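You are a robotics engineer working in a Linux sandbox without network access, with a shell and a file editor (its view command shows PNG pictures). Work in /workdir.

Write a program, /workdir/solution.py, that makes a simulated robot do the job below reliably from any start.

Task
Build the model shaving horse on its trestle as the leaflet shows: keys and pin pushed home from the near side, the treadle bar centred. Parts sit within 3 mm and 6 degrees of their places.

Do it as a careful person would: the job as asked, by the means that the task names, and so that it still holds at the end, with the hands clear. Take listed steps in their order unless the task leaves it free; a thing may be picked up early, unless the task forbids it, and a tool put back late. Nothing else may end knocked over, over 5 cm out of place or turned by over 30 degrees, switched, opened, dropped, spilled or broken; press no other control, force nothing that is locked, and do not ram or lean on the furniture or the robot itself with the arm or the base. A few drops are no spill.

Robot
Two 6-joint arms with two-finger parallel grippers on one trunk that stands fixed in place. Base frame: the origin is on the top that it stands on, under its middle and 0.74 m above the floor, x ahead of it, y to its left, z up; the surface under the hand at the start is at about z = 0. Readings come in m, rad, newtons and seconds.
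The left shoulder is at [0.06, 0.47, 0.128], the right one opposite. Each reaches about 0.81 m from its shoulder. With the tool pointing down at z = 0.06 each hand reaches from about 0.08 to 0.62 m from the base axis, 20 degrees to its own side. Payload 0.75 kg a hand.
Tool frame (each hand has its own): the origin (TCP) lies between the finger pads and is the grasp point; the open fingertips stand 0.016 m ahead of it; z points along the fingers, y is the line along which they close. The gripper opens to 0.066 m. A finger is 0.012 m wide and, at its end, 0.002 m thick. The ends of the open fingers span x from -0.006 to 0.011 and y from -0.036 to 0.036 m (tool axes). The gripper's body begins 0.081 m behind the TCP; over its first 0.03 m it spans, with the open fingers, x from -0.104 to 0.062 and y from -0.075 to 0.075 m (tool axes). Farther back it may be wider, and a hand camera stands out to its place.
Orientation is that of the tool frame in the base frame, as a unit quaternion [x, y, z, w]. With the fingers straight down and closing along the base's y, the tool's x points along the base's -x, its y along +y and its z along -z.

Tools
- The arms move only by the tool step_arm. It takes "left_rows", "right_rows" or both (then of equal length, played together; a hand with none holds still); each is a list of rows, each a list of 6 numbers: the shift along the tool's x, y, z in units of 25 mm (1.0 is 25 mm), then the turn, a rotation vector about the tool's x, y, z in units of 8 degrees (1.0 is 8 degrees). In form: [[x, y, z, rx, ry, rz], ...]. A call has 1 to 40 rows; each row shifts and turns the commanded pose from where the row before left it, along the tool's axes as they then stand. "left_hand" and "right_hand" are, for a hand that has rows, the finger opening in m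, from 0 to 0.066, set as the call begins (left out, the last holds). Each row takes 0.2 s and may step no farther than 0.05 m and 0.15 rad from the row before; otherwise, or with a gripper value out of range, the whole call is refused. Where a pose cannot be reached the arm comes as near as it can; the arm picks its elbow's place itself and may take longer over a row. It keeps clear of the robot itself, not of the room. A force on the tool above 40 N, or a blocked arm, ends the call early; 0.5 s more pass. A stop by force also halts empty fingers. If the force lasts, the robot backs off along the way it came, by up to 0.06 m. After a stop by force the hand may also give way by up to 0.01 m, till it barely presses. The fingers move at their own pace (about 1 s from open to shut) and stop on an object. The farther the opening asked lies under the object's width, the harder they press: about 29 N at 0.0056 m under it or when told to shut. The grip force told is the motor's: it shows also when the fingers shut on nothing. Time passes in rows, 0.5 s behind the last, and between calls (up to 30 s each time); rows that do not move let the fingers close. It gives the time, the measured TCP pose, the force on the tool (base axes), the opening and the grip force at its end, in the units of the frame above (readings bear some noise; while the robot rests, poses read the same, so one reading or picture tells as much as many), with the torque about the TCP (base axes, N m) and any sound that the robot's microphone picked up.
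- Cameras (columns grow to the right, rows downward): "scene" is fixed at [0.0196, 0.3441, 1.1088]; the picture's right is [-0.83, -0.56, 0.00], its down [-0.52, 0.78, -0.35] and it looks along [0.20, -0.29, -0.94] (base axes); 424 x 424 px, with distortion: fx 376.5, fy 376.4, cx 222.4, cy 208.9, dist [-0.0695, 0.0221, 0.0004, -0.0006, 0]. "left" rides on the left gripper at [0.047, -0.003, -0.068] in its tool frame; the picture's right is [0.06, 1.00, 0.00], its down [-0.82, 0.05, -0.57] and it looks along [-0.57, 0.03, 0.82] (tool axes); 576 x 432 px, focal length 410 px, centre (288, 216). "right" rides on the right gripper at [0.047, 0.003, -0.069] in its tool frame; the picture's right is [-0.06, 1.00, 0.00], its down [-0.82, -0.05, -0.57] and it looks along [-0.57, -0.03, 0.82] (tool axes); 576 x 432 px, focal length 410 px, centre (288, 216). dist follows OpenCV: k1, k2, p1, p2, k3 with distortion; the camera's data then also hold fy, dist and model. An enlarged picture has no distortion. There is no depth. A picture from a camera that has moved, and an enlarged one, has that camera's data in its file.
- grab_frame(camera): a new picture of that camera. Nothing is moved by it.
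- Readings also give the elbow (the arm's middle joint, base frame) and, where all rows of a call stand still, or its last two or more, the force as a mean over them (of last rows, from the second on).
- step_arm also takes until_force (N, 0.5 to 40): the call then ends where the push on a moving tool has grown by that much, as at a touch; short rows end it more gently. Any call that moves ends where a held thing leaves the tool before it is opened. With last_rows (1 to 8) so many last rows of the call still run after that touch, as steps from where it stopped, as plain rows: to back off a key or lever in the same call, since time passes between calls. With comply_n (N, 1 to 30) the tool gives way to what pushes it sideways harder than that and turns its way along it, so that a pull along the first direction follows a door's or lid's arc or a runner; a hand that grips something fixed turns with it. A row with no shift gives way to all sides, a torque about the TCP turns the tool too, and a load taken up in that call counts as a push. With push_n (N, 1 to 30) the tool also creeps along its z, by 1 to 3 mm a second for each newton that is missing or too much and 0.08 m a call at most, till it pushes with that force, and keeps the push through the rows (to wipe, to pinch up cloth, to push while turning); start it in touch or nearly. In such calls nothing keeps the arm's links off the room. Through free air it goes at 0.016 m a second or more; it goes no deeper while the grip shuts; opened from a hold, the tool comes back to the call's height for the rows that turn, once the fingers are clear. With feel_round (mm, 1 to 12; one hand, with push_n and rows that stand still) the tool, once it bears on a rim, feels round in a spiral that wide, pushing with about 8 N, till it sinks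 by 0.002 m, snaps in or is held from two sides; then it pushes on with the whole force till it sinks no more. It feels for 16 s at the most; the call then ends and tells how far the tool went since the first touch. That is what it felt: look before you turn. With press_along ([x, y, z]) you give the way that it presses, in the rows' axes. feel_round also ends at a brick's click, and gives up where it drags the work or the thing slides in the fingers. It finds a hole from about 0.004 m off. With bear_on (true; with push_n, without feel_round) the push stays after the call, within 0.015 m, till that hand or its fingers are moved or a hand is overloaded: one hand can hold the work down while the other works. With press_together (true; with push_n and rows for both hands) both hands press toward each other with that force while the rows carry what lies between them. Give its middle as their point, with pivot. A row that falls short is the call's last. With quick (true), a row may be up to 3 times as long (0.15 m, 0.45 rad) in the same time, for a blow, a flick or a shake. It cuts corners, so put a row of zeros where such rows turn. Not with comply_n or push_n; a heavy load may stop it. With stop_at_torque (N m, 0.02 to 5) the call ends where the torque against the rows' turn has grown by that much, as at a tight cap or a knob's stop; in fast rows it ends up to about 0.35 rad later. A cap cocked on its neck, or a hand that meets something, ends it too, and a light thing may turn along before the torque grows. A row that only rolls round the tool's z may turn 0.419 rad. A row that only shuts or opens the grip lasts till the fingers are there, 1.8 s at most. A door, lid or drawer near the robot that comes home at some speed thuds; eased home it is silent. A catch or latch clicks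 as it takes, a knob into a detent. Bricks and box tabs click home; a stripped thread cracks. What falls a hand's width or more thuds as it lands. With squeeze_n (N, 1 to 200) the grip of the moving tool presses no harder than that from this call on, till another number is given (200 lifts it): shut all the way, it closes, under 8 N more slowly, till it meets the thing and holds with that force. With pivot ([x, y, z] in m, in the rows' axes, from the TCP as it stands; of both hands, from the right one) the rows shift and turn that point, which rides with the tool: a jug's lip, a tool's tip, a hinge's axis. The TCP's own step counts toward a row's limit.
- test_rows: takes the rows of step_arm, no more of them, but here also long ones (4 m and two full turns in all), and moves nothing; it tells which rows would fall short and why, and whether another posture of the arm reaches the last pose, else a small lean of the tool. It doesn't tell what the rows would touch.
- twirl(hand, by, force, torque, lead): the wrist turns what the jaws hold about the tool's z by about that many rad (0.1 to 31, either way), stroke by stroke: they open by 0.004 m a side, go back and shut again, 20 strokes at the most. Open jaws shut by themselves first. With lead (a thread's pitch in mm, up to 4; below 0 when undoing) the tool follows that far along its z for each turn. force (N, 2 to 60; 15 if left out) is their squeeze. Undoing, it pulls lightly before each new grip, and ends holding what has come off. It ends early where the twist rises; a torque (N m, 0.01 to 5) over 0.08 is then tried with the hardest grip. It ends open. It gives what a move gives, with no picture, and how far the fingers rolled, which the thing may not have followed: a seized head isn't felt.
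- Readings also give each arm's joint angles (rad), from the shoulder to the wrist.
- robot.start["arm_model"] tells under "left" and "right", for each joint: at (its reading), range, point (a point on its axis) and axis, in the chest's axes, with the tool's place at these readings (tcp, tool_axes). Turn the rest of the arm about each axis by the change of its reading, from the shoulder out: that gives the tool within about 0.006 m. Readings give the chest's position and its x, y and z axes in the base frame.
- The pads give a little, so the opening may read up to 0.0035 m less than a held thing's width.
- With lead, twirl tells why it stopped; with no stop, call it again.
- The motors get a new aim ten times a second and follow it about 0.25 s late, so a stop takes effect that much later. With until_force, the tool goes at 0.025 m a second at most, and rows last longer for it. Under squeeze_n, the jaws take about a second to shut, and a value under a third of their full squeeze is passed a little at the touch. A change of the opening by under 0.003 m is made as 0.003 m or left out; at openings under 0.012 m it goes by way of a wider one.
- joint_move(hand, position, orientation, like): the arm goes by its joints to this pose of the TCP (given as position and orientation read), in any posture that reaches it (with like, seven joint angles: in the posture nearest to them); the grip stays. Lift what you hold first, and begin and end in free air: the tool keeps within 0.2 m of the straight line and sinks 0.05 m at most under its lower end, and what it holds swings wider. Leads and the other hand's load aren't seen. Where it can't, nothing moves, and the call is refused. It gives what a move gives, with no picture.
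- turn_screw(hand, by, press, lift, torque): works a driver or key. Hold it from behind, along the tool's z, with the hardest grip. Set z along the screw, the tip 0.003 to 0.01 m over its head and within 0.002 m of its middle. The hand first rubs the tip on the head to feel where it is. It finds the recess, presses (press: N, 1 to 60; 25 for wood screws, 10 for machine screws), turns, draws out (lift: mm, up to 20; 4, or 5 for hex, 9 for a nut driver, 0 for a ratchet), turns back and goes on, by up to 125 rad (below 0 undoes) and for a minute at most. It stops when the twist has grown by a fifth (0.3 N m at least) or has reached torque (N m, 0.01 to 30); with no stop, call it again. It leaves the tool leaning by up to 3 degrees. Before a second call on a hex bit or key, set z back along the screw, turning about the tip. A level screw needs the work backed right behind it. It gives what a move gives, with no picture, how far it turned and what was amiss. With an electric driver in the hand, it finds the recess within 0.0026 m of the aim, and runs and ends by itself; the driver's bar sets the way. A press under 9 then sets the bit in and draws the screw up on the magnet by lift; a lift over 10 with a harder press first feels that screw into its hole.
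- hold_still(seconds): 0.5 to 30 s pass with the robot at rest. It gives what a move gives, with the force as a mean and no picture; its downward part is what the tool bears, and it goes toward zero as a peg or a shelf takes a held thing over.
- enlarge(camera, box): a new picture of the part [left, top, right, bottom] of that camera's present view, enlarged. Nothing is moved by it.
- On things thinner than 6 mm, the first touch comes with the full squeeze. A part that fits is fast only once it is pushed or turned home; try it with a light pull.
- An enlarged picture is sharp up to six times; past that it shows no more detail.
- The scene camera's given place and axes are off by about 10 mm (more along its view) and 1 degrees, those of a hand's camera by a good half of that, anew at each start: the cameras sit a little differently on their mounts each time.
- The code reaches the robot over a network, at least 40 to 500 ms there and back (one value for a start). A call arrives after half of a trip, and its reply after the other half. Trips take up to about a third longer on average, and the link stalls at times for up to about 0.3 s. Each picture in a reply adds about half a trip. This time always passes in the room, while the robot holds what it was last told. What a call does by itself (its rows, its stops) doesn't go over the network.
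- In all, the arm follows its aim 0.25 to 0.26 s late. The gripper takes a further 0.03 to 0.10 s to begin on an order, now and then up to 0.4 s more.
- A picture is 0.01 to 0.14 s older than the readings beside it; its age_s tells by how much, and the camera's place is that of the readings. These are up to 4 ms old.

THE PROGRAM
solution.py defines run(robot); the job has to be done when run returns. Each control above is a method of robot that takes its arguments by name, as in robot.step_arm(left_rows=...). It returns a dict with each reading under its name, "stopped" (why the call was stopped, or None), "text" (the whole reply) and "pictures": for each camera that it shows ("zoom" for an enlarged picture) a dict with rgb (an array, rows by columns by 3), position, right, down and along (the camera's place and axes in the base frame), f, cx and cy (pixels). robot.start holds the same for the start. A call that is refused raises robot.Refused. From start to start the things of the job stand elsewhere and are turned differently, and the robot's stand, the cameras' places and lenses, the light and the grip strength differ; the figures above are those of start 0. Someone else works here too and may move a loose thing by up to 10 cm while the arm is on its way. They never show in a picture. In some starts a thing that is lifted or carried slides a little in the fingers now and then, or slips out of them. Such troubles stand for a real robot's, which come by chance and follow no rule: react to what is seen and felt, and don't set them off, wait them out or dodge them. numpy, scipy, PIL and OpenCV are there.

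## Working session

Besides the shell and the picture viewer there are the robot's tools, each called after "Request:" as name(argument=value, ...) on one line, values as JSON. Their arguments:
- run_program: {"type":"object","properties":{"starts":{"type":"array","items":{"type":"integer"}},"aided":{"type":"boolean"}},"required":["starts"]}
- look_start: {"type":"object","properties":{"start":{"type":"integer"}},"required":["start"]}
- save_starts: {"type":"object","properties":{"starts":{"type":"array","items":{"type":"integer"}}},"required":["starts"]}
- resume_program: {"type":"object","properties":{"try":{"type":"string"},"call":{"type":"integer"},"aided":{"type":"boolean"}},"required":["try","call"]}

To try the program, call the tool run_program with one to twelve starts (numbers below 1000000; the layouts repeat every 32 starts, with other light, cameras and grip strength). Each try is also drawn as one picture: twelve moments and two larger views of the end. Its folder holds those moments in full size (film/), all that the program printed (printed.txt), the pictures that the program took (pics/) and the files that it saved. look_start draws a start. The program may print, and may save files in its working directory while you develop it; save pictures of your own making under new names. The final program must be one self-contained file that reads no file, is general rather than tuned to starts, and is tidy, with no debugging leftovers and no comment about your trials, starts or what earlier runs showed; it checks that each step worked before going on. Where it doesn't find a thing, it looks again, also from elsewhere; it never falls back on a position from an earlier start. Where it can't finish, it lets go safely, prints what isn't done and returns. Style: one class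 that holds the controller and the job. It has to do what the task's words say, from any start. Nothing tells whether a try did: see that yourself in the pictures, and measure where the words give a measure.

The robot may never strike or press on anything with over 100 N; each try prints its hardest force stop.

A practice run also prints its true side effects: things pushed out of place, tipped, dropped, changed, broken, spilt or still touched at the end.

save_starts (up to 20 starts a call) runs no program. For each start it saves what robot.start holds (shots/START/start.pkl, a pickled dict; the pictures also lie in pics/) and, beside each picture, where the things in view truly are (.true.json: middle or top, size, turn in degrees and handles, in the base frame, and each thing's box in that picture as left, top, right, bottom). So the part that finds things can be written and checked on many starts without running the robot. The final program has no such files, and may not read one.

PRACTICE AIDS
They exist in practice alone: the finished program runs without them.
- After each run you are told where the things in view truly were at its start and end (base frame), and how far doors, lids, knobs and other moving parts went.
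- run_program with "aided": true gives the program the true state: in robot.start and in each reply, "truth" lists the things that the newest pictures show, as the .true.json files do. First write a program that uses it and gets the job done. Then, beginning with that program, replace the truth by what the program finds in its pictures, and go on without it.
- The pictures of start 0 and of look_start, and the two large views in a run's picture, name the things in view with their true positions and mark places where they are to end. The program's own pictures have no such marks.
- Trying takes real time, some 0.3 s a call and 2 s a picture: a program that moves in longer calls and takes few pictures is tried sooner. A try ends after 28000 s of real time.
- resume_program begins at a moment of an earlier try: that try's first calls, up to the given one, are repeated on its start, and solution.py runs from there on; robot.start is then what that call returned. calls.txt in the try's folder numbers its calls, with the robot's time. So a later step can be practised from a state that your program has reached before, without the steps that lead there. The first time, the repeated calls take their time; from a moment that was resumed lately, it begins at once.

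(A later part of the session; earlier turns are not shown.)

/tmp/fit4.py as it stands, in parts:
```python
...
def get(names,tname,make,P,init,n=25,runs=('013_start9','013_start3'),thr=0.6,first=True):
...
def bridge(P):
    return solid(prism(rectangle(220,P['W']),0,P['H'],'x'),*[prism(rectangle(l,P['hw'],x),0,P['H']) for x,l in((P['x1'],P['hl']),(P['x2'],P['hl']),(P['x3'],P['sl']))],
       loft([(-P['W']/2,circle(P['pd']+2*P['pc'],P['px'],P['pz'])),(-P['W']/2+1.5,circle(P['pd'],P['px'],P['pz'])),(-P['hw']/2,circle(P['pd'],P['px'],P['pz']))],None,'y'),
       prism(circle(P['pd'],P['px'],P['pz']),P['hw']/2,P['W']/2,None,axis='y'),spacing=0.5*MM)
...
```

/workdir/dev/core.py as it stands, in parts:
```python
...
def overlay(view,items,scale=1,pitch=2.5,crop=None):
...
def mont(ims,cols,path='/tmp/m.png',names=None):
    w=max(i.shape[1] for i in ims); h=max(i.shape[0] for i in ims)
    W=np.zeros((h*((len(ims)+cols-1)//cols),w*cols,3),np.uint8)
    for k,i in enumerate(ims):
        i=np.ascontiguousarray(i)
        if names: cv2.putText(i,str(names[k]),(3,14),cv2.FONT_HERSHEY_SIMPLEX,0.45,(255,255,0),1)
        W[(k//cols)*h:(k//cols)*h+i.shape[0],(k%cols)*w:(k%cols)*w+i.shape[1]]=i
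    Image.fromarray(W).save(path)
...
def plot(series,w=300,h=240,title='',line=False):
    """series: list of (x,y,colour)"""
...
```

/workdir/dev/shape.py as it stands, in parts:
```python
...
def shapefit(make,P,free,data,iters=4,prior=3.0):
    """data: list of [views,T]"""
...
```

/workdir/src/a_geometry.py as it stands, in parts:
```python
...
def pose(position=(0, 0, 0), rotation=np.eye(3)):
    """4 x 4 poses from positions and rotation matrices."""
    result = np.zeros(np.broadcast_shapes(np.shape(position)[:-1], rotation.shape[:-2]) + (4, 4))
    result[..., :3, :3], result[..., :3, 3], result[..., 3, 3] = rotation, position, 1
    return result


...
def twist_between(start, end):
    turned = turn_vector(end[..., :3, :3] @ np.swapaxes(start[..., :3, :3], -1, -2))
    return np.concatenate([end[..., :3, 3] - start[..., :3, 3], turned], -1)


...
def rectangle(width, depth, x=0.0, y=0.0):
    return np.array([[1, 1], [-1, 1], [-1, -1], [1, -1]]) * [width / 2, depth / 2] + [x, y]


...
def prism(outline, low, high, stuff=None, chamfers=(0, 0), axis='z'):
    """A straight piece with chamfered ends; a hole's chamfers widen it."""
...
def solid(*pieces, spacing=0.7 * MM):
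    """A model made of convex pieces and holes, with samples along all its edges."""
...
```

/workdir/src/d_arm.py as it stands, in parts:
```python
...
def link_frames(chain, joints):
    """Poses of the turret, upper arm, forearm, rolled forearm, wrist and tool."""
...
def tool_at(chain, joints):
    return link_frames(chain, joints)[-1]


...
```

View /tmp/m.png

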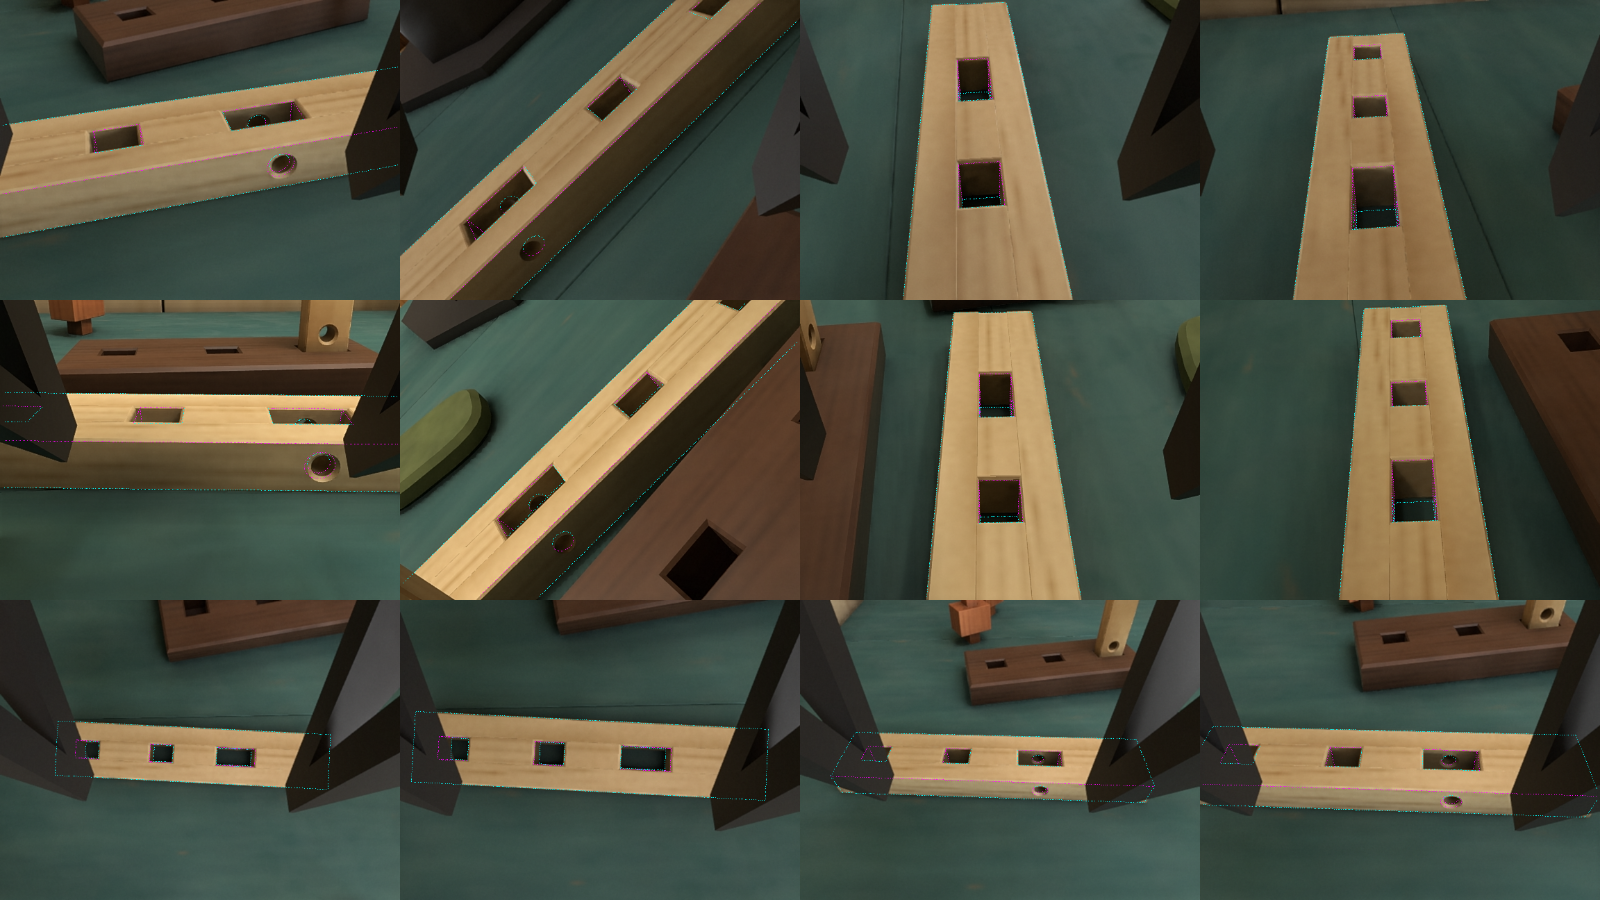

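```bash
cd /workdir/dev && cat > /tmp/fit5.py <<'E'
import sys; sys.path.insert(0,'/tmp')
from fit4 import *
d=pickle.load(open('/tmp/bridge.pkl','rb'))
P=dict(W=44,H=20,hw=14.5,x1=-85,x2=-25,x3=35,hl=18.6,sl=31,pd=8.4,pc=1.4,px=35,pz=10.3)
P=shapefit(bridge,P,[k for k in P if k not in('W',)],d,iters=8,prior=1.5)
def rest(P):
    rails=[prism(rectangle(200,P['rw'],0,s*(20-P['rw']/2)),0,P['h'],'x') for s in(-1,1)]
    rungs=[prism(rectangle(P['gw'],40-2*P['rw'],s*P['gx']),0,P['gh'],'x') for s in(-1,1)]
    return solid(*rails,*rungs,spacing=0.7*MM)
Pr=dict(rw=8,h=12,gw=8,gx=95,gh=8)
dr=get(['rest_','bar_'],'pin rest',rest,Pr,flat,n=30,thr=0.5)
Pr=shapefit(rest,Pr,list(Pr),dr,iters=8,prior=2)
mont([cv2.resize(overlay(x[0][0],[(rest(Pr),x[1])])[::-1,::-1],(400,300)) for x in dr]+[cv2.resize(overlay(x[0][0],[(bridge(P),x[1])])[::-1,::-1],(400,300)) for x in d[:2]+d[4:6]],4)
E
timeout 550 python3 /tmp/fit5.py
cat > /tmp/b.py <<'E'
import json,numpy as np
for n in range(32):
    th={}
    for c in ('scene','left','right'):
        for t in json.load(open(f'/workdir/shots/{n}/pics/000_{c}.true.json'))['things']:
            if 'size' in t: th[t['name']+str(t['centre'])]=t
    o=[]
    for t in sorted(th.values(),key=lambda t:t['name'].split()[-1]):
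        nm=t['name'].split()[-1][:4]
        if nm in('leaf',): continue
        c=t['centre']; o.append(f"{nm}({c[0]*100:.0f},{c[1]*100:.0f},{c[2]*1000:.0f}|{t['yaw']:.0f}"+(f"/{t['tilt']}" if t['tilt'] and nm not in('pin','bar') and not(nm=='key' and t['tilt']==5) else '')+")")
    print(n,' '.join(o))
E
python3 /tmp/b.py
```

```text
H=18.34(0.03)  hw=14.22(0.02)  x1=-83.30(0.11)  x2=-24.09(0.11)  x3=35.30(0.10)  hl=18.34(0.04)  sl=30.83(0.05)  pd=8.21(0.06)  pc=1.39(0.05)  px=35.24(0.12)  pz=9.13(0.04)
013_start9 bar_4 0.85; 013_start9 rest_0 0.84; 013_start9 rest_1 0.67; 013_start9 rest_2 0.45; 013_start9 rest_3 0.65; 013_start9 rest_4 0.83; 013_start3 bar_4 0.8; 013_start3 rest_0 0.68; 013_start3 rest_1 0.7; 013_start3 rest_2 0.73; 013_start3 rest_3 0.61; 013_start3 rest_4 0.83; 
rw=7.95(0.01)  h=11.81(0.03)  gw=7.80(0.05)  gx=94.18(0.04)  gh=7.82(0.06)
0 bar(20,-27,16|-81) bloc(51,40,12|-88) boar(34,-43,7|-8) brid(32,43,10|-103) head(38,-29,11|-72) key(21,-31,17|-81) key(22,-35,17|-81) key(46,-32,5|96) leve(51,34,105|-88) pad(9,28,8|148) pin(19,-23,16|-81) rest(21,-31,7|-81) rise(43,50,45|5) rise(55,14,45|131) tres(34,3,64|-94)
1 bar(34,-26,16|-92) bloc(38,41,12|-84) boar(45,-39,7|-177) brid(28,46,10|-90) head(46,-24,11|-1) key(23,-29,5|68) key(44,-47,5|116) leve(39,35,105|-84) pad(10,29,8|-31) pin(34,-22,16|-92) rest(34,-30,7|-92) rise(58,32,45|92) rise(62,40,45|83) tres(35,3,64|-94)
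2 bar(35,-26,16|-89) bloc(47,38,12|-81) boar(44,-34,7|100) brid(28,38,10|-62) head(46,-23,11|-105) key(44,-42,5|-27) key(27,-42,5|145) leve(48,32,105|-81) pad(18,11,8|-140) pin(34,-22,16|-89) rest(35,-30,7|-89) rise(55,15,45|-36) rise(40,31,45|166) tres(37,4,64|-90)
3 bar(35,-28,16|-91) bloc(45,37,12|-90) boar(45,-37,7|-137) brid(36,38,10|-96) head(47,-24,11|19) key(35,-32,17|-91) key(19,-35,5|54) key(46,-50,5|89) pad(23,32,8|-16) pin(35,-24,16|-91) rest(35,-32,7|-91) rise(47,13,45|76) rise(62,49,45|-120) tres(34,2,64|-84)
4 bar(33,-26,16|-90) bloc(55,26,12|-58) boar(47,-29,7|-89) brid(40,37,10|-74) head(19,-8,11|-129) key(39,-31,5|-14) key(43,-39,5|29) key(18,-39,5|32) leve(58,21,105|-58) pad(20,37,8|59) pin(33,-22,16|-90) rest(33,-30,7|-90) rise(65,32,15|-148/90) rise(62,45,45|14) tres(35,2,64|-99)
5 bar(28,-31,16|-90) bloc(36,36,12|-93) boar(42,-44,7|23) brid(29,33,10|-90) head(16,-21,11|74) key(13,-30,5|113) key(41,-31,5|78) key(21,-42,5|177) leve(36,30,105|-93) pad(7,19,8|-84) pin(28,-27,16|-90) rest(28,-36,7|-90) rise(55,6,45|-26) rise(50,25,45|174) tres(32,-2,64|-90)
6 bar(33,-27,16|-86) bloc(44,38,12|-93) boar(48,-42,7|-12) brid(28,44,10|-53) head(26,-16,11|-164) key(16,-31,5|90) key(44,-23,5|-22) key(40,-44,5|-126) leve(43,32,105|-93) pad(15,16,8|162) pin(32,-23,16|-86) rest(33,-31,7|-86) rise(64,34,45|-1) rise(25,14,45|-135) tres(40,4,64|-90)
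7 bar(24,-26,16|-78) bloc(56,32,12|-101) boar(42,-27,7|25) brid(32,41,10|-97) head(46,-45,11|-105) key(25,-30,17|-78) key(37,-42,5|116) key(21,-44,5|57) leve(54,27,105|-101) pad(19,13,8|37) pin(23,-22,16|-78) rest(25,-30,7|-78) rise(44,45,45|-46) rise(49,1,45|-74) tres(34,3,64|-90)
8 bar(29,-26,16|-92) bloc(51,31,12|-100) boar(39,-33,7|-101) brid(36,40,10|-82) head(13,3,11|163) key(29,-35,17|-92) key(36,-43,5|-138) leve(50,25,105|-100) pad(16,33,8|-156) pin(29,-22,16|-92) rest(29,-31,7|-92) rise(43,19,45|172) rise(55,45,45|-40) tres(32,4,64|-90)
9 bar(36,-29,16|-92) bloc(44,36,12|-81) boar(48,-32,7|168) brid(31,42,10|-94) head(51,11,11|147) key(22,-32,5|-149) key(39,-43,5|-164) key(24,-40,5|56) leve(45,30,105|-81) pad(15,30,8|5) pin(36,-25,16|-92) rest(36,-34,7|-92) rise(63,43,45|-128) rise(54,45,45|-151) tres(33,2,64|-81)
10 bar(34,-28,16|-93) bloc(45,41,12|-96) boar(44,-39,7|88) brid(31,39,10|-81) head(46,-27,11|126) key(14,-30,5|134) leve(45,35,105|-96) pad(18,37,8|12) pin(34,-23,16|-93) rest(34,-32,7|-93) rise(66,36,45|-21) rise(51,27,45|-62) tres(36,4,64|-92)
11 bar(37,-25,16|-100) bloc(53,38,12|-70) boar(57,-43,7|175) brid(19,34,10|80) head(21,-37,11|131) key(36,-29,17|-100) key(23,-27,5|-174) key(31,-43,5|-46) leve(55,32,105|-70) pad(27,13,8|-126) pin(37,-20,16|-100) rest(36,-29,7|-100) rise(42,42,45|96) rise(58,19,45|-141) tres(40,5,64|-89)
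12 bar(36,-26,16|-86) bloc(44,37,12|-105) boar(48,-43,7|2) brid(31,37,10|-91) head(21,-9,11|89) key(27,-32,5|116) key(36,-34,17|-86) key(14,-36,5|70) leve(43,31,105|-105) pad(14,29,8|134) pin(35,-22,16|-86) rest(36,-30,7|-86) rise(48,16,45|62) rise(66,32,45|99) tres(36,3,64|-90)
13 bar(29,-34,16|-89) bloc(38,37,12|-95) boar(14,-31,7|-163) brid(25,39,10|-78) head(15,-17,11|-171) key(39,-26,5|-45) key(29,-42,17|-89) key(40,-35,5|-160) leve(38,31,105|-95) pad(9,26,8|78) pin(28,-30,16|-89) rest(29,-38,7|-89) rise(13,7,45|-137) rise(52,18,45|-129) tres(34,-1,64|-95)
14 bar(36,-30,16|-87) bloc(56,26,12|-93) boar(45,-41,7|-81) brid(27,41,10|-152) head(20,-18,11|142) key(36,-34,17|-87) key(22,-42,5|-157) leve(56,20,105|-93) pad(17,-3,8|-84) pin(36,-26,16|-87) rest(36,-34,7|-87) rise(30,26,45|73) rise(45,48,45|-157) tres(39,-1,64|-87)
15 bar(36,-27,16|-91) bloc(46,37,12|-92) boar(26,-50,7|105) brid(24,37,10|-90) head(47,-3,11|-174) key(47,-20,5|-86) key(36,-35,17|-91) leve(45,31,105|-92) pad(55,17,8|-83) pin(36,-22,16|-91) rest(36,-31,7|-91) rise(61,40,45|-28) rise(38,28,45|39) tres(34,3,64|-89)
16 bar(22,-26,16|-87) bloc(31,34,12|-82) boar(21,-51,7|7) brid(49,15,10|-89) head(31,-35,11|-76) key(8,-26,5|-9) key(22,-34,17|-87) key(34,-44,5|-150) leve(32,28,105|-82) pad(9,17,8|-115) pin(21,-22,16|-87) rest(22,-30,7|-87) rise(45,33,45|35) rise(21,41,45|65) tres(24,2,64|-89)
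17 bar(29,-33,16|-88) bloc(35,32,12|-81) boar(42,-48,7|-48) brid(36,48,10|9) head(12,-26,11|141) key(30,-37,17|-88) key(22,-49,5|-60) key(26,-55,5|-132) leve(36,26,105|-81) pad(10,24,8|-120) pin(29,-29,16|-88) rest(30,-37,7|-88) rise(51,17,45|72) rise(47,25,45|-107) tres(36,-3,64|-100)
18 bar(35,-25,16|-91) bloc(56,35,12|-108) boar(14,-30,7|137) brid(33,39,10|-158) head(46,-35,11|33) key(35,-29,17|-91) key(38,-37,15|75/16) key(28,-47,5|-122) leve(54,29,105|-108) pad(23,12,8|39) pin(35,-20,16|-91) rest(35,-29,7|-91) rise(44,57,45|-108) rise(17,21,45|141) tres(37,4,64|-88)
19 bar(33,-26,16|-90) bloc(52,37,12|-87) boar(44,-34,7|-84) brid(14,8,10|-178) head(16,-32,11|125) key(33,-30,17|-90) key(42,-41,5|-73) key(24,-40,5|-13) leve(52,31,105|-87) pad(18,28,8|-77) pin(33,-22,16|-90) rest(33,-30,7|-90) rise(57,16,45|80) rise(64,41,15|-35/90) tres(41,5,64|-95)
20 bar(19,-31,16|-54) bloc(42,35,12|-91) boar(43,-39,7|-1) brid(27,41,10|91) head(42,-53,11|-158) key(22,-35,17|-54) key(42,-30,5|-97) key(33,-46,5|43) leve(41,29,105|-91) pad(51,10,8|4) pin(16,-28,16|-54) rest(22,-35,7|-54) rise(40,-1,45|-116) rise(12,18,45|-14) tres(28,-3,64|-91)
21 bar(33,-31,16|-90) bloc(46,34,12|-87) boar(43,-56,7|177) brid(29,45,10|-155) head(14,-34,11|-107) key(33,-36,17|-90) key(45,-45,5|-139) key(23,-49,5|-27) leve(46,28,105|-87) pad(17,7,8|85) pin(33,-27,16|-90) rest(33,-36,7|-90) rise(18,25,45|86) rise(59,22,45|-4) tres(36,-2,64|-100)
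22 bar(26,-28,16|-90) bloc(46,42,12|-84) boar(45,-25,7|-179) brid(34,36,10|-85) head(22,-3,11|145) key(26,-32,17|-90) key(26,-37,17|-90) key(38,-41,5|-76) leve(46,36,105|-84) pad(10,13,8|112) pin(26,-24,16|-90) rest(26,-32,7|-90) rise(61,20,45|86) rise(22,25,45|-79) tres(36,2,64|-88)
23 bar(37,-30,16|-102) bloc(46,36,12|-86) boar(57,-45,7|26) brid(33,40,10|-96) head(24,0,11|-88) key(36,-34,17|-102) key(35,-39,17|-102) key(18,-35,5|-28) leve(46,30,105|-86) pad(18,20,8|-16) pin(37,-26,16|-102) rest(36,-34,7|-102) rise(61,39,45|63) rise(40,36,45|5) tres(39,2,64|-86)
24 bar(21,-24,16|-75) bloc(34,40,12|-90) boar(8,-25,7|21) brid(54,36,10|-98) head(36,-33,11|-139) key(22,-28,17|-75) key(23,-32,5|19) leve(34,34,105|-90) pad(15,10,8|-42) pin(20,-20,16|-75) rest(22,-28,7|-75) rise(12,34,45|-35) rise(49,9,45|-101) tres(29,5,64|-93)
25 bar(23,-26,16|-90) bloc(35,36,12|-101) boar(2,-32,7|82) brid(23,42,10|-86) head(8,-11,11|104) key(30,-31,5|-46) key(40,-34,5|135) key(34,-42,5|-148) leve(34,30,105|-101) pad(9,30,8|72) pin(23,-22,16|-90) rest(23,-30,7|-90) rise(27,35,25|1/67) rise(10,5,45|141) tres(29,3,64|105)
26 bar(30,-30,16|-93) bloc(39,37,12|-90) boar(29,-53,7|-132) brid(22,36,10|-98) head(13,-13,11|-20) key(38,-29,5|160) key(43,-37,5|84) key(41,-43,5|-56) leve(39,31,105|-90) pad(19,-2,8|-8) pin(29,-26,16|-93) rest(29,-35,7|-93) rise(55,36,45|154) rise(14,14,45|164) tres(36,-1,64|81)
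27 bar(28,-26,16|-90) bloc(41,41,12|-101) boar(45,-37,7|163) brid(29,36,10|-96) head(39,-48,11|-104) key(13,-29,5|155) key(36,-39,5|-114) key(27,-38,17|53/8) leve(40,35,105|-101) pad(6,22,8|-114) pin(28,-22,16|-90) rest(28,-30,7|-90) rise(60,18,45|-4) rise(11,11,45|23) tres(30,2,64|-87)
28 bar(27,-31,16|-90) bloc(34,35,12|-118) boar(41,-34,7|32) brid(9,21,10|-84) head(44,-21,11|-68) key(27,-35,17|-90) key(27,-40,17|-90) key(39,-51,5|-13) leve(32,29,105|-118) pad(16,-2,8|-144) pin(26,-27,16|-90) rest(27,-35,7|-90) rise(60,12,45|11) rise(50,42,45|-2) tres(32,-3,64|-89)
29 bar(33,-26,16|-90) boar(47,-38,7|52) brid(31,39,10|-110) cart(32,-66,10|-86) head(45,-26,11|115) key(16,-29,5|5) key(36,-34,15|109/18) key(25,-32,5|152) leve(45,31,105|-90) pad(14,8,8|54) pin(33,-22,16|-90) rest(33,-30,7|-90) rise(15,36,45|90) rise(54,44,45|-16) tres(33,3,64|-96)
30 bar(28,-31,16|-90) bloc(38,37,12|-83) boar(45,-52,7|148) brid(27,36,10|-97) head(4,-11,11|74) key(39,-34,5|-18) key(22,-38,5|13) key(29,-50,5|-128) leve(38,31,105|-83) pad(13,18,8|-169) pin(28,-27,16|-90) rest(28,-36,7|-90) rise(46,19,45|-161) rise(53,22,45|-60) tres(31,-3,64|-88)
31 bar(20,-15,16|-88) bloc(43,36,12|-83) boar(44,-36,7|-89) brid(33,41,10|-82) head(40,-26,11|-159) key(20,-19,17|-88) key(45,-47,5|61) leve(44,30,105|-83) pad(26,4,8|8) pin(20,-11,16|-88) rest(20,-19,7|-88) rise(22,33,45|49) rise(57,27,45|39) tres(42,4,64|79)
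```

View /tmp/m.png

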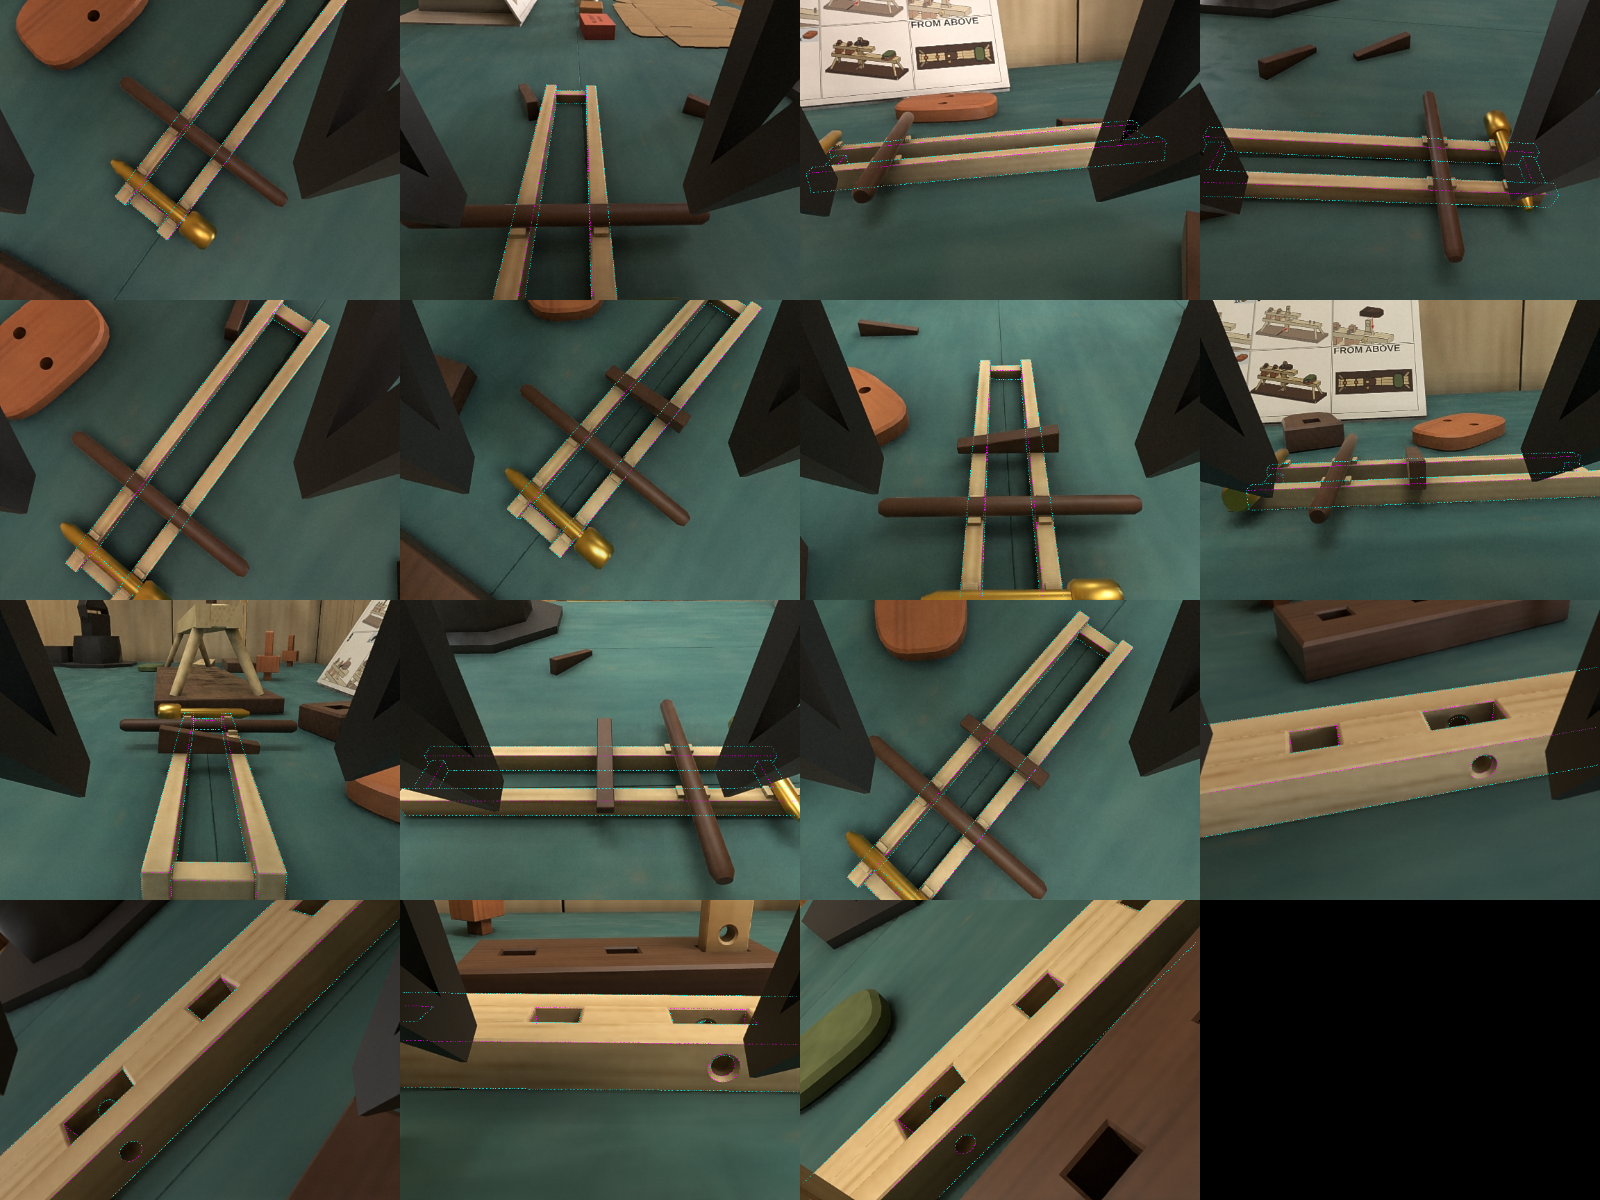

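```bash
cd /workdir/dev && cat > /tmp/a.py <<'E'
import sys; sys.path.insert(0,'/workdir/dev')
from core import *
np.set_printoptions(precision=1,suppress=True,linewidth=220)
D=[]
for r in('013_start9','013_start3'):
    calls,data=pickle.load(open(f'/workdir/runs/{r}/calls.pkl','rb'))
    D+=[(r,)+d for d in data]
for d in D[:21]:
    print(d[1],d[2][0],(d[3]*1).round(1) if d[1]=='far' else '',d[4].astype(int),'err',(d[5]-d[3])*1000,'lag',(d[5]-d[6])*1000)
ims=[]
for j in range(6):
    ser=[]
    for r,col in(('013_start9',0),('013_start3',1)):
        for h in HANDS:
            X_=[d for d in D if d[0]==r and d[2]==h and d[1]=='rep']
            x=[]
            for d in X_:
                ch=Record(side=-1 if h=='left' else 1,base=np.eye(4),offsets=np.zeros(6),flange=np.eye(4))
                F=link_frames(ch,d[3]); t=F[5][:3,3]*0.6+F[4][:3,3]*.4
                x.append(np.hypot(*t[:2]) if j<2 else np.hypot(*t[:2])-np.hypot(*F[2][:2,3]) if j==2 else d[3][j])
            ser.append((x,[(d[5]-d[6])[j]*1000 for d in X_],[(255,0,0),(0,0,255),(0,160,0),(0,0,0)][col*2+(h=='left')]))
    ims.append(plot(ser,500,400,f'j{j} lag'))
mont(ims,3)
E
timeout 100 python3 /tmp/a.py
```

```text
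far l [ 0.3 -0.2  2.  -0.   1.4  2.1] [-1 -1  1 -1 -1  1] err [-3.  -5.1 -3.   3.5  2.8 -7.7] lag [  0.   29.9  -6.    6.5   5.8 -10.7]
rep l  [ 1 -1 -1  1 -1 -1] err [ 0.3 -7.   2.2  4.2 -2.4 -4.5] lag [-2.7 28.  12.2  1.2  0.6 -1.5]
rep l  [ 1 -1 -1  1 -1 -1] err [-1.4 -5.9  3.1  0.9 -1.4 -1.5] lag [-4.4 29.1 13.1 -2.1  1.6  1.5]
rep l  [-1  1  1 -1  1  1] err [-1.6 -2.7  0.4  0.2  0.   1.2] lag [ 1.4  0.3 -2.6  3.2 -3.  -1.8]
rep l  [-1  1  1 -1  1  1] err [-2.3 -1.9 -1.1  2.1  1.3 -5.5] lag [ 0.7  1.1 -4.1  5.1 -1.7 -8.5]
rep l  [-1  1  1 -1  1  1] err [-4.1 -3.7  1.4  2.8 -1.1 -1.8] lag [-1.1 -0.7 -1.6  5.8 -4.1 -4.8]
hold l  [-1  1  1 -1  1  1] err [-2.6 -2.5  3.9  0.7  0.7  0.1] lag [ 0.4  0.5  0.9  3.7 -2.3 -2.9]
far l [ 0.8  0.7  0.5  0.1  1.9 -0.7] [ 1  1 -1  1  1 -1] err [-0.4 -4.6 17.9  1.4 -5.2  2.9] lag [-3.4 -1.6 27.9 -1.6 -8.2  5.9]
rep l  [ 1 -1  1 -1 -1  1] err [-1.7 14.9  3.6  2.6  1.8 -3.6] lag [-4.7 49.9  0.6  5.6  4.8 -6.6]
rep l  [ 1 -1  1 -1 -1  1] err [ -0.5  18.4 -12.2  -2.1   8.1   2.4] lag [ -3.5  53.4 -15.2   0.9  11.1  -0.6]
rep l  [-1  1 -1  1  1 -1] err [-2.   5.4 -6.5 -0.4  1.6 -5.5] lag [ 1.   8.4  3.5 -3.4 -1.4 -2.5]
rep l  [-1  1 -1  1  1 -1] err [ -5.4  12.5 -15.8   4.5   9.7  -3.9] lag [-2.4 15.5 -5.8  1.5  6.7 -0.9]
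rep l  [-1  1 -1  1  1 -1] err [-3.   7.4  4.   0.  -0.8 -5.5] lag [ 0.  10.4 14.  -3.  -3.8 -2.5]
hold l  [-1  1 -1  1  1 -1] err [-4.3 12.6 -7.4  2.4  5.3 -5.5] lag [-1.3 15.6  2.6 -0.6  2.3 -2.5]
far l [ 0.7  0.4  1.  -0.2  1.8  2. ] [-1 -1  1 -1 -1  1] err [-2.3 14.3 -6.6 -1.1  1.2 -4.8] lag [ 0.7 49.3 -9.6  1.9  4.2 -7.8]
rep l  [ 1  1  1  1 -1 -1] err [ 0.8  4.9 -5.1 -1.3  1.2 -4.2] lag [-2.2  7.9 -8.1 -4.3  4.2 -1.2]
rep l  [ 1  1  1  1 -1 -1] err [-0.8  3.9  1.5  3.6 -5.   0.6] lag [-3.8  6.9 -1.5  0.6 -2.   3.6]
rep l  [-1 -1 -1 -1  1  1] err [-0.2 16.2 -5.4 -2.3  4.6 -1.6] lag [ 2.8 51.2  4.6  0.7  1.6 -4.6]
rep l  [-1 -1 -1 -1  1  1] err [-1.6 11.5  0.8  0.   1.4 -2.2] lag [ 1.4 46.5 10.8  3.  -1.6 -5.2]
rep l  [-1 -1 -1 -1  1  1] err [-1.9 12.7 -5.   2.4  4.2 -4.3] lag [ 1.1 47.7  5.   5.4  1.2 -7.3]
hold l  [-1 -1 -1 -1  1  1] err [-1.9 10.7 -7.5  1.7  2.3 -4.7] lag [ 1.1 45.7  2.5  4.7 -0.7 -7.7]
```

View /tmp/m.png

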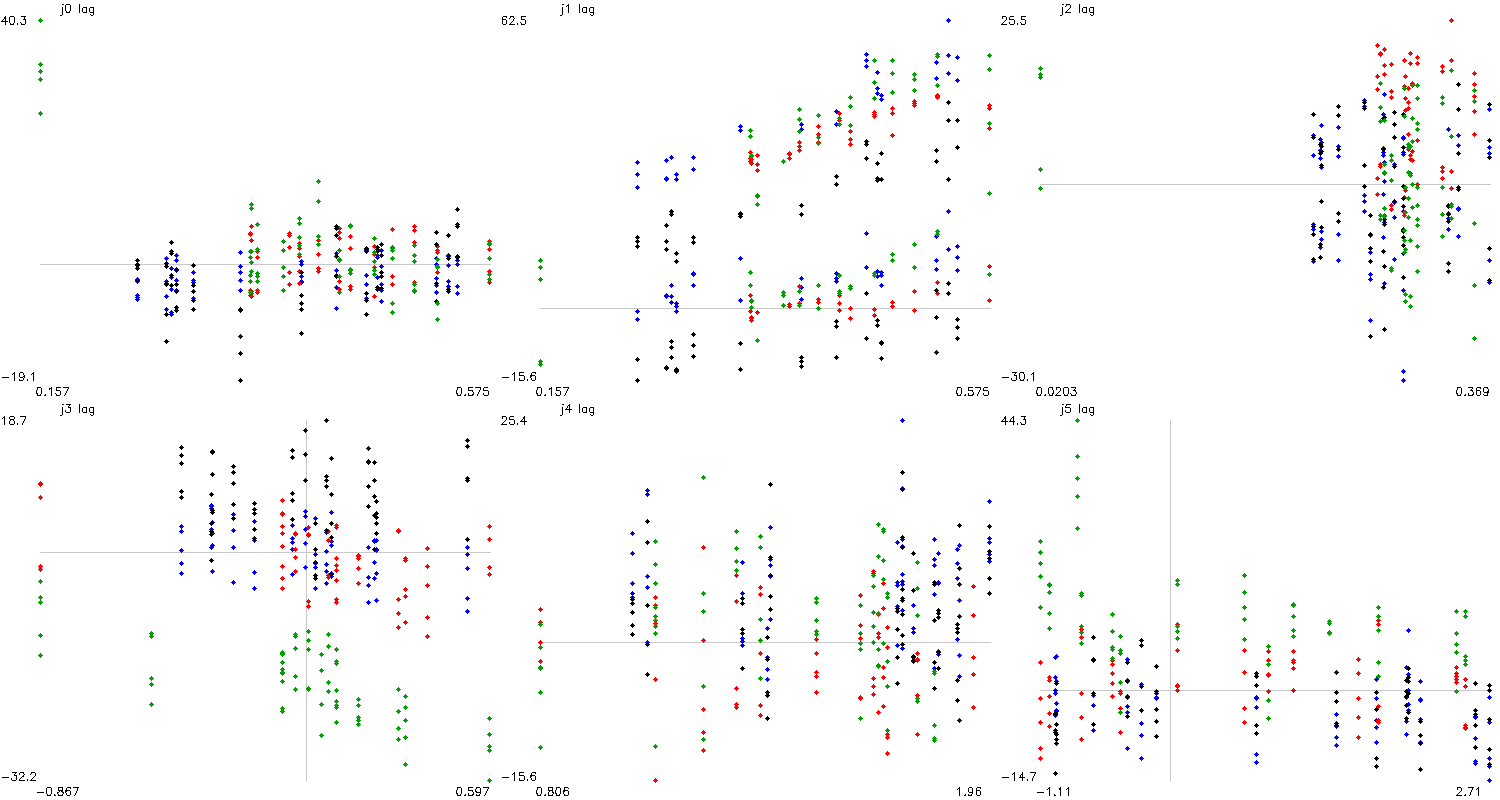

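```bash
cd /workdir/dev && cat > /tmp/a.py <<'E'
import sys; sys.path.insert(0,'/workdir/dev')
from core import *
np.set_printoptions(precision=1,suppress=True,linewidth=220)
calls,data=pickle.load(open(f'/workdir/runs/013_start9/calls.pkl','rb'))
for d in data[7:14]:
    r=calls[d[6]-1][2]; h=d[1]
    q=np.array(r[h+'_joint angles'])[JOINT_SLOTS]
    print(d[0],r[h+'_position'],r[h+'_orientation'],r[h+'_joint angles'],(q-d[2])*1000,(d[4]-d[2])*1000, r['right_position'],r['right_orientation'],r['right_joint angles'])
print(calls[data[13][6]-1][2]['text'])
for r in ('013_start9','013_start3'):
  calls,data=pickle.load(open(f'/workdir/runs/{r}/calls.pkl','rb'))
  E=np.array([np.array(calls[d[6]-1][2][d[1]+'_joint angles'])[JOINT_SLOTS]-d[4] for d in data if d[1]=='left'])
  print(E.mean(0)*1000,E.std(0)*1000)
  for i,c in enumerate(calls):
    t=c[2].get('text','')
    if 'out of reach' in t: print(r,i,c[0],[l for l in t.split('\n') if 'reach' in l][0][:260],[np.round(c[2][h+'_joint angles'],2).tolist() for h in HANDS],[k for k in c[1]])
E
timeout 100 python3 /tmp/a.py
```

```text
far [0.4256, 0.0838, 0.2384] [0.666, 0.744, -0.042, 0.042] [0.784, 0.696, 0.0, 0.475, 0.082, 1.881, -0.649] [0.5 2.9 4.6 0.2 0.5 2.6] [-0.4 -4.6 17.9  1.4 -5.2  2.9] [0.3272, -0.3612, 0.3396] [-0.175, 0.984, 0.003, 0.014] [0.386, -0.19, 0.0, 1.403, 0.002, 1.901, 0.033]
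rep [0.4273, 0.0828, 0.2321] [0.668, 0.742, -0.042, 0.036] [0.782, 0.714, 0.0, 0.464, 0.084, 1.888, -0.656] [-1.5 20.9 -6.4  2.2  7.5 -4.4] [-1.7 14.9  3.6  2.6  1.8 -3.6] [0.3272, -0.3612, 0.3396] [-0.175, 0.984, 0.003, 0.014] [0.386, -0.19, 0.0, 1.403, 0.002, 1.901, 0.033]
rep [0.4278, 0.0827, 0.2347] [0.666, 0.744, -0.04, 0.039] [0.782, 0.714, 0.0, 0.457, 0.08, 1.888, -0.649] [ -1.5  20.9 -13.4  -1.8   7.5   2.6] [ -0.5  18.4 -12.2  -2.1   8.1   2.4] [0.3272, -0.3612, 0.3396] [-0.175, 0.984, 0.003, 0.014] [0.386, -0.19, 0.0, 1.403, 0.002, 1.901, 0.033]
rep [0.4277, 0.0834, 0.2401] [0.668, 0.741, -0.041, 0.046] [0.78, 0.702, 0.0, 0.459, 0.082, 1.885, -0.658] [ -3.5   8.9 -11.4   0.2   4.5  -6.4] [-2.   5.4 -6.5 -0.4  1.6 -5.5] [0.3272, -0.3612, 0.3396] [-0.175, 0.984, 0.003, 0.014] [0.386, -0.19, 0.0, 1.403, 0.002, 1.901, 0.033]
rep [0.4283, 0.0841, 0.239] [0.667, 0.742, -0.043, 0.043] [0.778, 0.709, 0.0, 0.449, 0.086, 1.894, -0.654] [ -5.5  15.9 -21.4   4.2  13.5  -2.4] [ -5.4  12.5 -15.8   4.5   9.7  -3.9] [0.3272, -0.3612, 0.3396] [-0.175, 0.984, 0.003, 0.014] [0.386, -0.19, 0.0, 1.403, 0.002, 1.901, 0.033]
rep [0.4279, 0.0838, 0.236] [0.668, 0.742, -0.041, 0.041] [0.78, 0.709, 0.0, 0.457, 0.082, 1.888, -0.656] [ -3.5  15.9 -13.4   0.2   7.5  -4.4] [-3.   7.4  4.   0.  -0.8 -5.5] [0.3272, -0.3612, 0.3396] [-0.175, 0.984, 0.003, 0.014] [0.386, -0.19, 0.0, 1.403, 0.002, 1.901, 0.033]
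hold [0.4283, 0.0838, 0.2365] [0.668, 0.742, -0.042, 0.041] [0.78, 0.71, 0.0, 0.454, 0.082, 1.89, -0.656] [ -3.5  16.9 -16.4   0.2   9.5  -4.4] [-4.3 12.6 -7.4  2.4  5.3 -5.5] [0.3272, -0.3612, 0.3396] [-0.175, 0.984, 0.003, 0.014] [0.386, -0.19, 0.0, 1.403, 0.002, 1.901, 0.033]
clock: 444.4
left_position: [0.4283, 0.0838, 0.2365]
left_orientation: [0.668, 0.742, -0.042, 0.041]
left_force: [-9.7, 8.9, -5.4]
left_mean force: [-10.68, 10.11, -7.18]
left_torque: [-0.09, -0.13, 0.03]
left_finger_gap: 0.066
left_grip_force: 0.0
left_joint angles: [0.78, 0.71, 0.0, 0.454, 0.082, 1.89, -0.656]
left_elbow: [0.2311, 0.301, 0.3171]
right_position: [0.3272, -0.3612, 0.3396]
right_orientation: [-0.175, 0.984, 0.003, 0.014]
right_force: [-0.6, 0.4, 0.5]
right_mean force: [-0.03, -0.1, 0.09]
right_torque: [0.0, 0.03, -0.03]
right_finger_gap: 0.066
right_grip_force: 0.1
right_joint angles: [0.386, -0.19, 0.0, 1.403, 0.002, 1.901, 0.033]
right_elbow: [0.062, -0.469, 0.4339]
chest position: [0.0003, 0.0, 0.128]
chest axes: [[1.0, 0.0, 0.0], [0.0, 1.0, 0.0], [0.0, 0.0, 1.0]]
[ 0.   2.  -3.1  0.1  1.1 -0.7] [0.8 1.5 2.7 1.2 1.7 1.2]
013_start9 54 step_arm right hand out of reach, approached as far as the arm can: row 8 (row 8: the arm can't take that pose from this posture; short by 0.039 m and 0.087 rad) [[0.37, -0.2, 0.0, 1.41, 0.01, 1.9, 0.02], [-0.03, -1.08, 0.0, 2.04, 0.63, 1.44, 1.81]] ['right_rows']
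013_start9 71 step_arm left hand out of reach, approached as far as the arm can: row 13 (row 13: the arm would meet the robot's body; short by 0.008 m and 0.035 rad) [[-0.12, -0.34, 0.0, 2.41, -0.04, 2.09, 0.42], [0.38, -0.17, 0.0, 1.41, 0.0, 1.9, 0.04]] ['left_rows']
013_start9 113 step_arm left hand out of reach, approached as far as the arm can: row 22 (row 22: the arm is stretched; short by 0.006 m and 0.017 rad) [[0.23, -0.29, 0.0, 0.35, 0.34, 1.64, -1.02], [0.39, -0.19, 0.0, 1.4, 0.0, 1.9, 0.03]] ['left_rows']
013_start9 115 step_arm left hand out of reach, approached as far as the arm can: row 18 (row 18: the arm would meet the robot's body; short by 0.011 m and 0.07 rad) [[1.34, -0.19, 0.0, 0.45, 1.51, 1.98, -0.35], [0.39, -0.19, 0.0, 1.4, 0.0, 1.9, 0.03]] ['left_rows']
013_start9 253 step_arm right hand out of reach, approached as far as the arm can: row 16 (row 16: the arm would meet the robot's body; short by 0.032 m and 0.052 rad) [[0.38, -0.15, 0.0, 1.39, -0.0, 1.9, 0.04], [1.31, -0.6, 0.0, 1.12, -0.64, 1.56, 2.48]] ['right_rows']
[-0.   1.7 -2.1  0.   0.6 -0.6] [0.8 1.1 1.8 1.4 1.5 1.1]
013_start3 54 step_arm right hand out of reach, approached as far as the arm can: row 28 (row 28: the arm would meet the robot's body; short by 0.004 m and 0.017 rad) [[0.38, -0.2, 0.0, 1.41, 0.01, 1.9, 0.03], [-0.88, -0.78, 0.0, 2.47, 0.23, 1.84, -1.14]] ['right_rows']
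013_start3 56 step_arm right hand out of reach, approached as far as the arm can: row 1 (row 1: the arm would meet the robot's body; short by 0.001 m and 0.052 rad) [[0.38, -0.2, 0.0, 1.41, 0.01, 1.9, 0.03], [-0.89, -0.82, 0.0, 2.47, 0.22, 1.84, -1.17]] ['right_rows']
013_start3 58 step_arm right hand out of reach, approached as far as the arm can: row 1 (row 1: the arm would meet the robot's body; short by 0.004 m and 0.087 rad) [[0.38, -0.2, 0.0, 1.41, 0.01, 1.9, 0.03], [-0.89, -0.84, 0.0, 2.47, 0.22, 1.84, -1.17]] ['right_rows']
```

```bash
cd /workdir/dev
cat > /tmp/a.py <<'E'
import sys; sys.path.insert(0,'/workdir/dev')
from core import *
import core
from scipy.optimize import least_squares
np.set_printoptions(precision=2,suppress=True,linewidth=220)
Q=[];P=[];R=[];S=[]
for r in ('013_start9','013_start3'):
  calls,data=pickle.load(open(f'/workdir/runs/{r}/calls.pkl','rb'))
  for c in calls:
    for h in HANDS:
      if h+'_rows' in c[1]:
        Q.append(np.array(c[2][h+'_joint angles'])[JOINT_SLOTS]);P.append(c[2][h+'_position']);R.append(Rotation.from_quat(c[2][h+'_orientation']).as_matrix());S.append(-1 if h=='left' else 1)
Q,P,R,S=map(np.array,(Q,P,R,S))
def res(x):
    core.UPPER_ARM=np.array([0.06+x[0],0,0.3+x[1]]); core.FOREARM=0.3+x[2]; core.HAND_LENGTH=0.1997+x[3]
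    o=np.zeros((len(Q),6))
    for s in(-1,1):
        ch=Record(side=s,base=pose((0.06+x[4],-s*(0.47+x[5]),0.128+x[6])),offsets=np.zeros(6),flange=pose((x[7],0,0)))
        T=tool_at(ch,Q[S==s]); o[S==s]=twist_between(T,pose(P[S==s],R[S==s]))
    return o
r=least_squares(lambda x:res(x)[:,:3].ravel()*1000,np.zeros(8),x_scale=1e-3)
print(r.x*1000); print(res(r.x).std(0)*1000,res(r.x).mean(0)*1000, res(r.x*0).std(0)*1000)
print(np.unique(np.round(np.diff(np.unique(Q[:,0]))*1000),return_counts=True))
print(pickle.load(open('/workdir/shots/0/start.pkl','rb'))['arm_model']['left'])
E
timeout 100 python3 /tmp/a.py
```

```text
[-0.47 -0.02 -0.01  0.04  0.02 -0.01  0.04 -0.08]
[0.25 0.26 0.3  1.25 1.17 1.39] [-0.   -0.   -0.    0.08 -0.18 -0.13] [0.28 0.39 0.34 1.25 1.17 1.39]
(array([  1.,   2.,   3.,   4.,   5.,   6.,   7.,   9.,  10.,  11.,  12.,  13.,  14.,  15.,  16.,  17.,  18.,  19.,  21.,  22.,  23.,  25.,  26.,  27.,  28.,  31.,  32.,  36.,  39.,  47.,  48.,  51.,  56., 117., 473.]), array([36, 78, 11, 22, 14,  3, 14,  9,  2,  2, 12,  1,  5,  1,  1,  1,  2,  3,  2,  1,  2,  1,  2,  2,  1,  1,  1,  2,  1,  1,  1,  1,  1,  1,  1]))
{'at': [0.87633, 0.13317, 0.0, 1.35472, 0.00035, 1.66295, 0.87284], 'range': [[-3.05433, 3.05433], [-1.81514, 1.22173], [0.0, 0.0], [0.03491, 3.10669], [-3.05433, 3.05433], [-1.8326, 2.19911], [-3.05433, 3.05433]], 'point': [[0.06, 0.47, -0.048], [0.06, 0.47, 0.0], [0.06, 0.47, 0.0], [0.1233, 0.3941, 0.2895], [0.2508, 0.2409, 0.306], [0.3146, 0.1643, 0.3143], [0.3139, 0.165, 0.2096]], 'axis': [[0.0, 0.0, -1.0], [0.7684, 0.64, 0.0], [0.0, 0.0, 0.0], [0.7684, 0.64, 0.0], [-0.6378, 0.7658, -0.0828], [0.7684, 0.6399, -0.0004], [0.0063, -0.0069, 1.0]], 'slides': [False, False, False, False, False, False, False], 'tcp': [0.3134, 0.1657, 0.1146], 'tool_axes':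 [[-1.0, 0.0027, 0.0055], [0.0028, 1.0, 0.0068], [-0.0055, 0.0069, -1.0]]}
```

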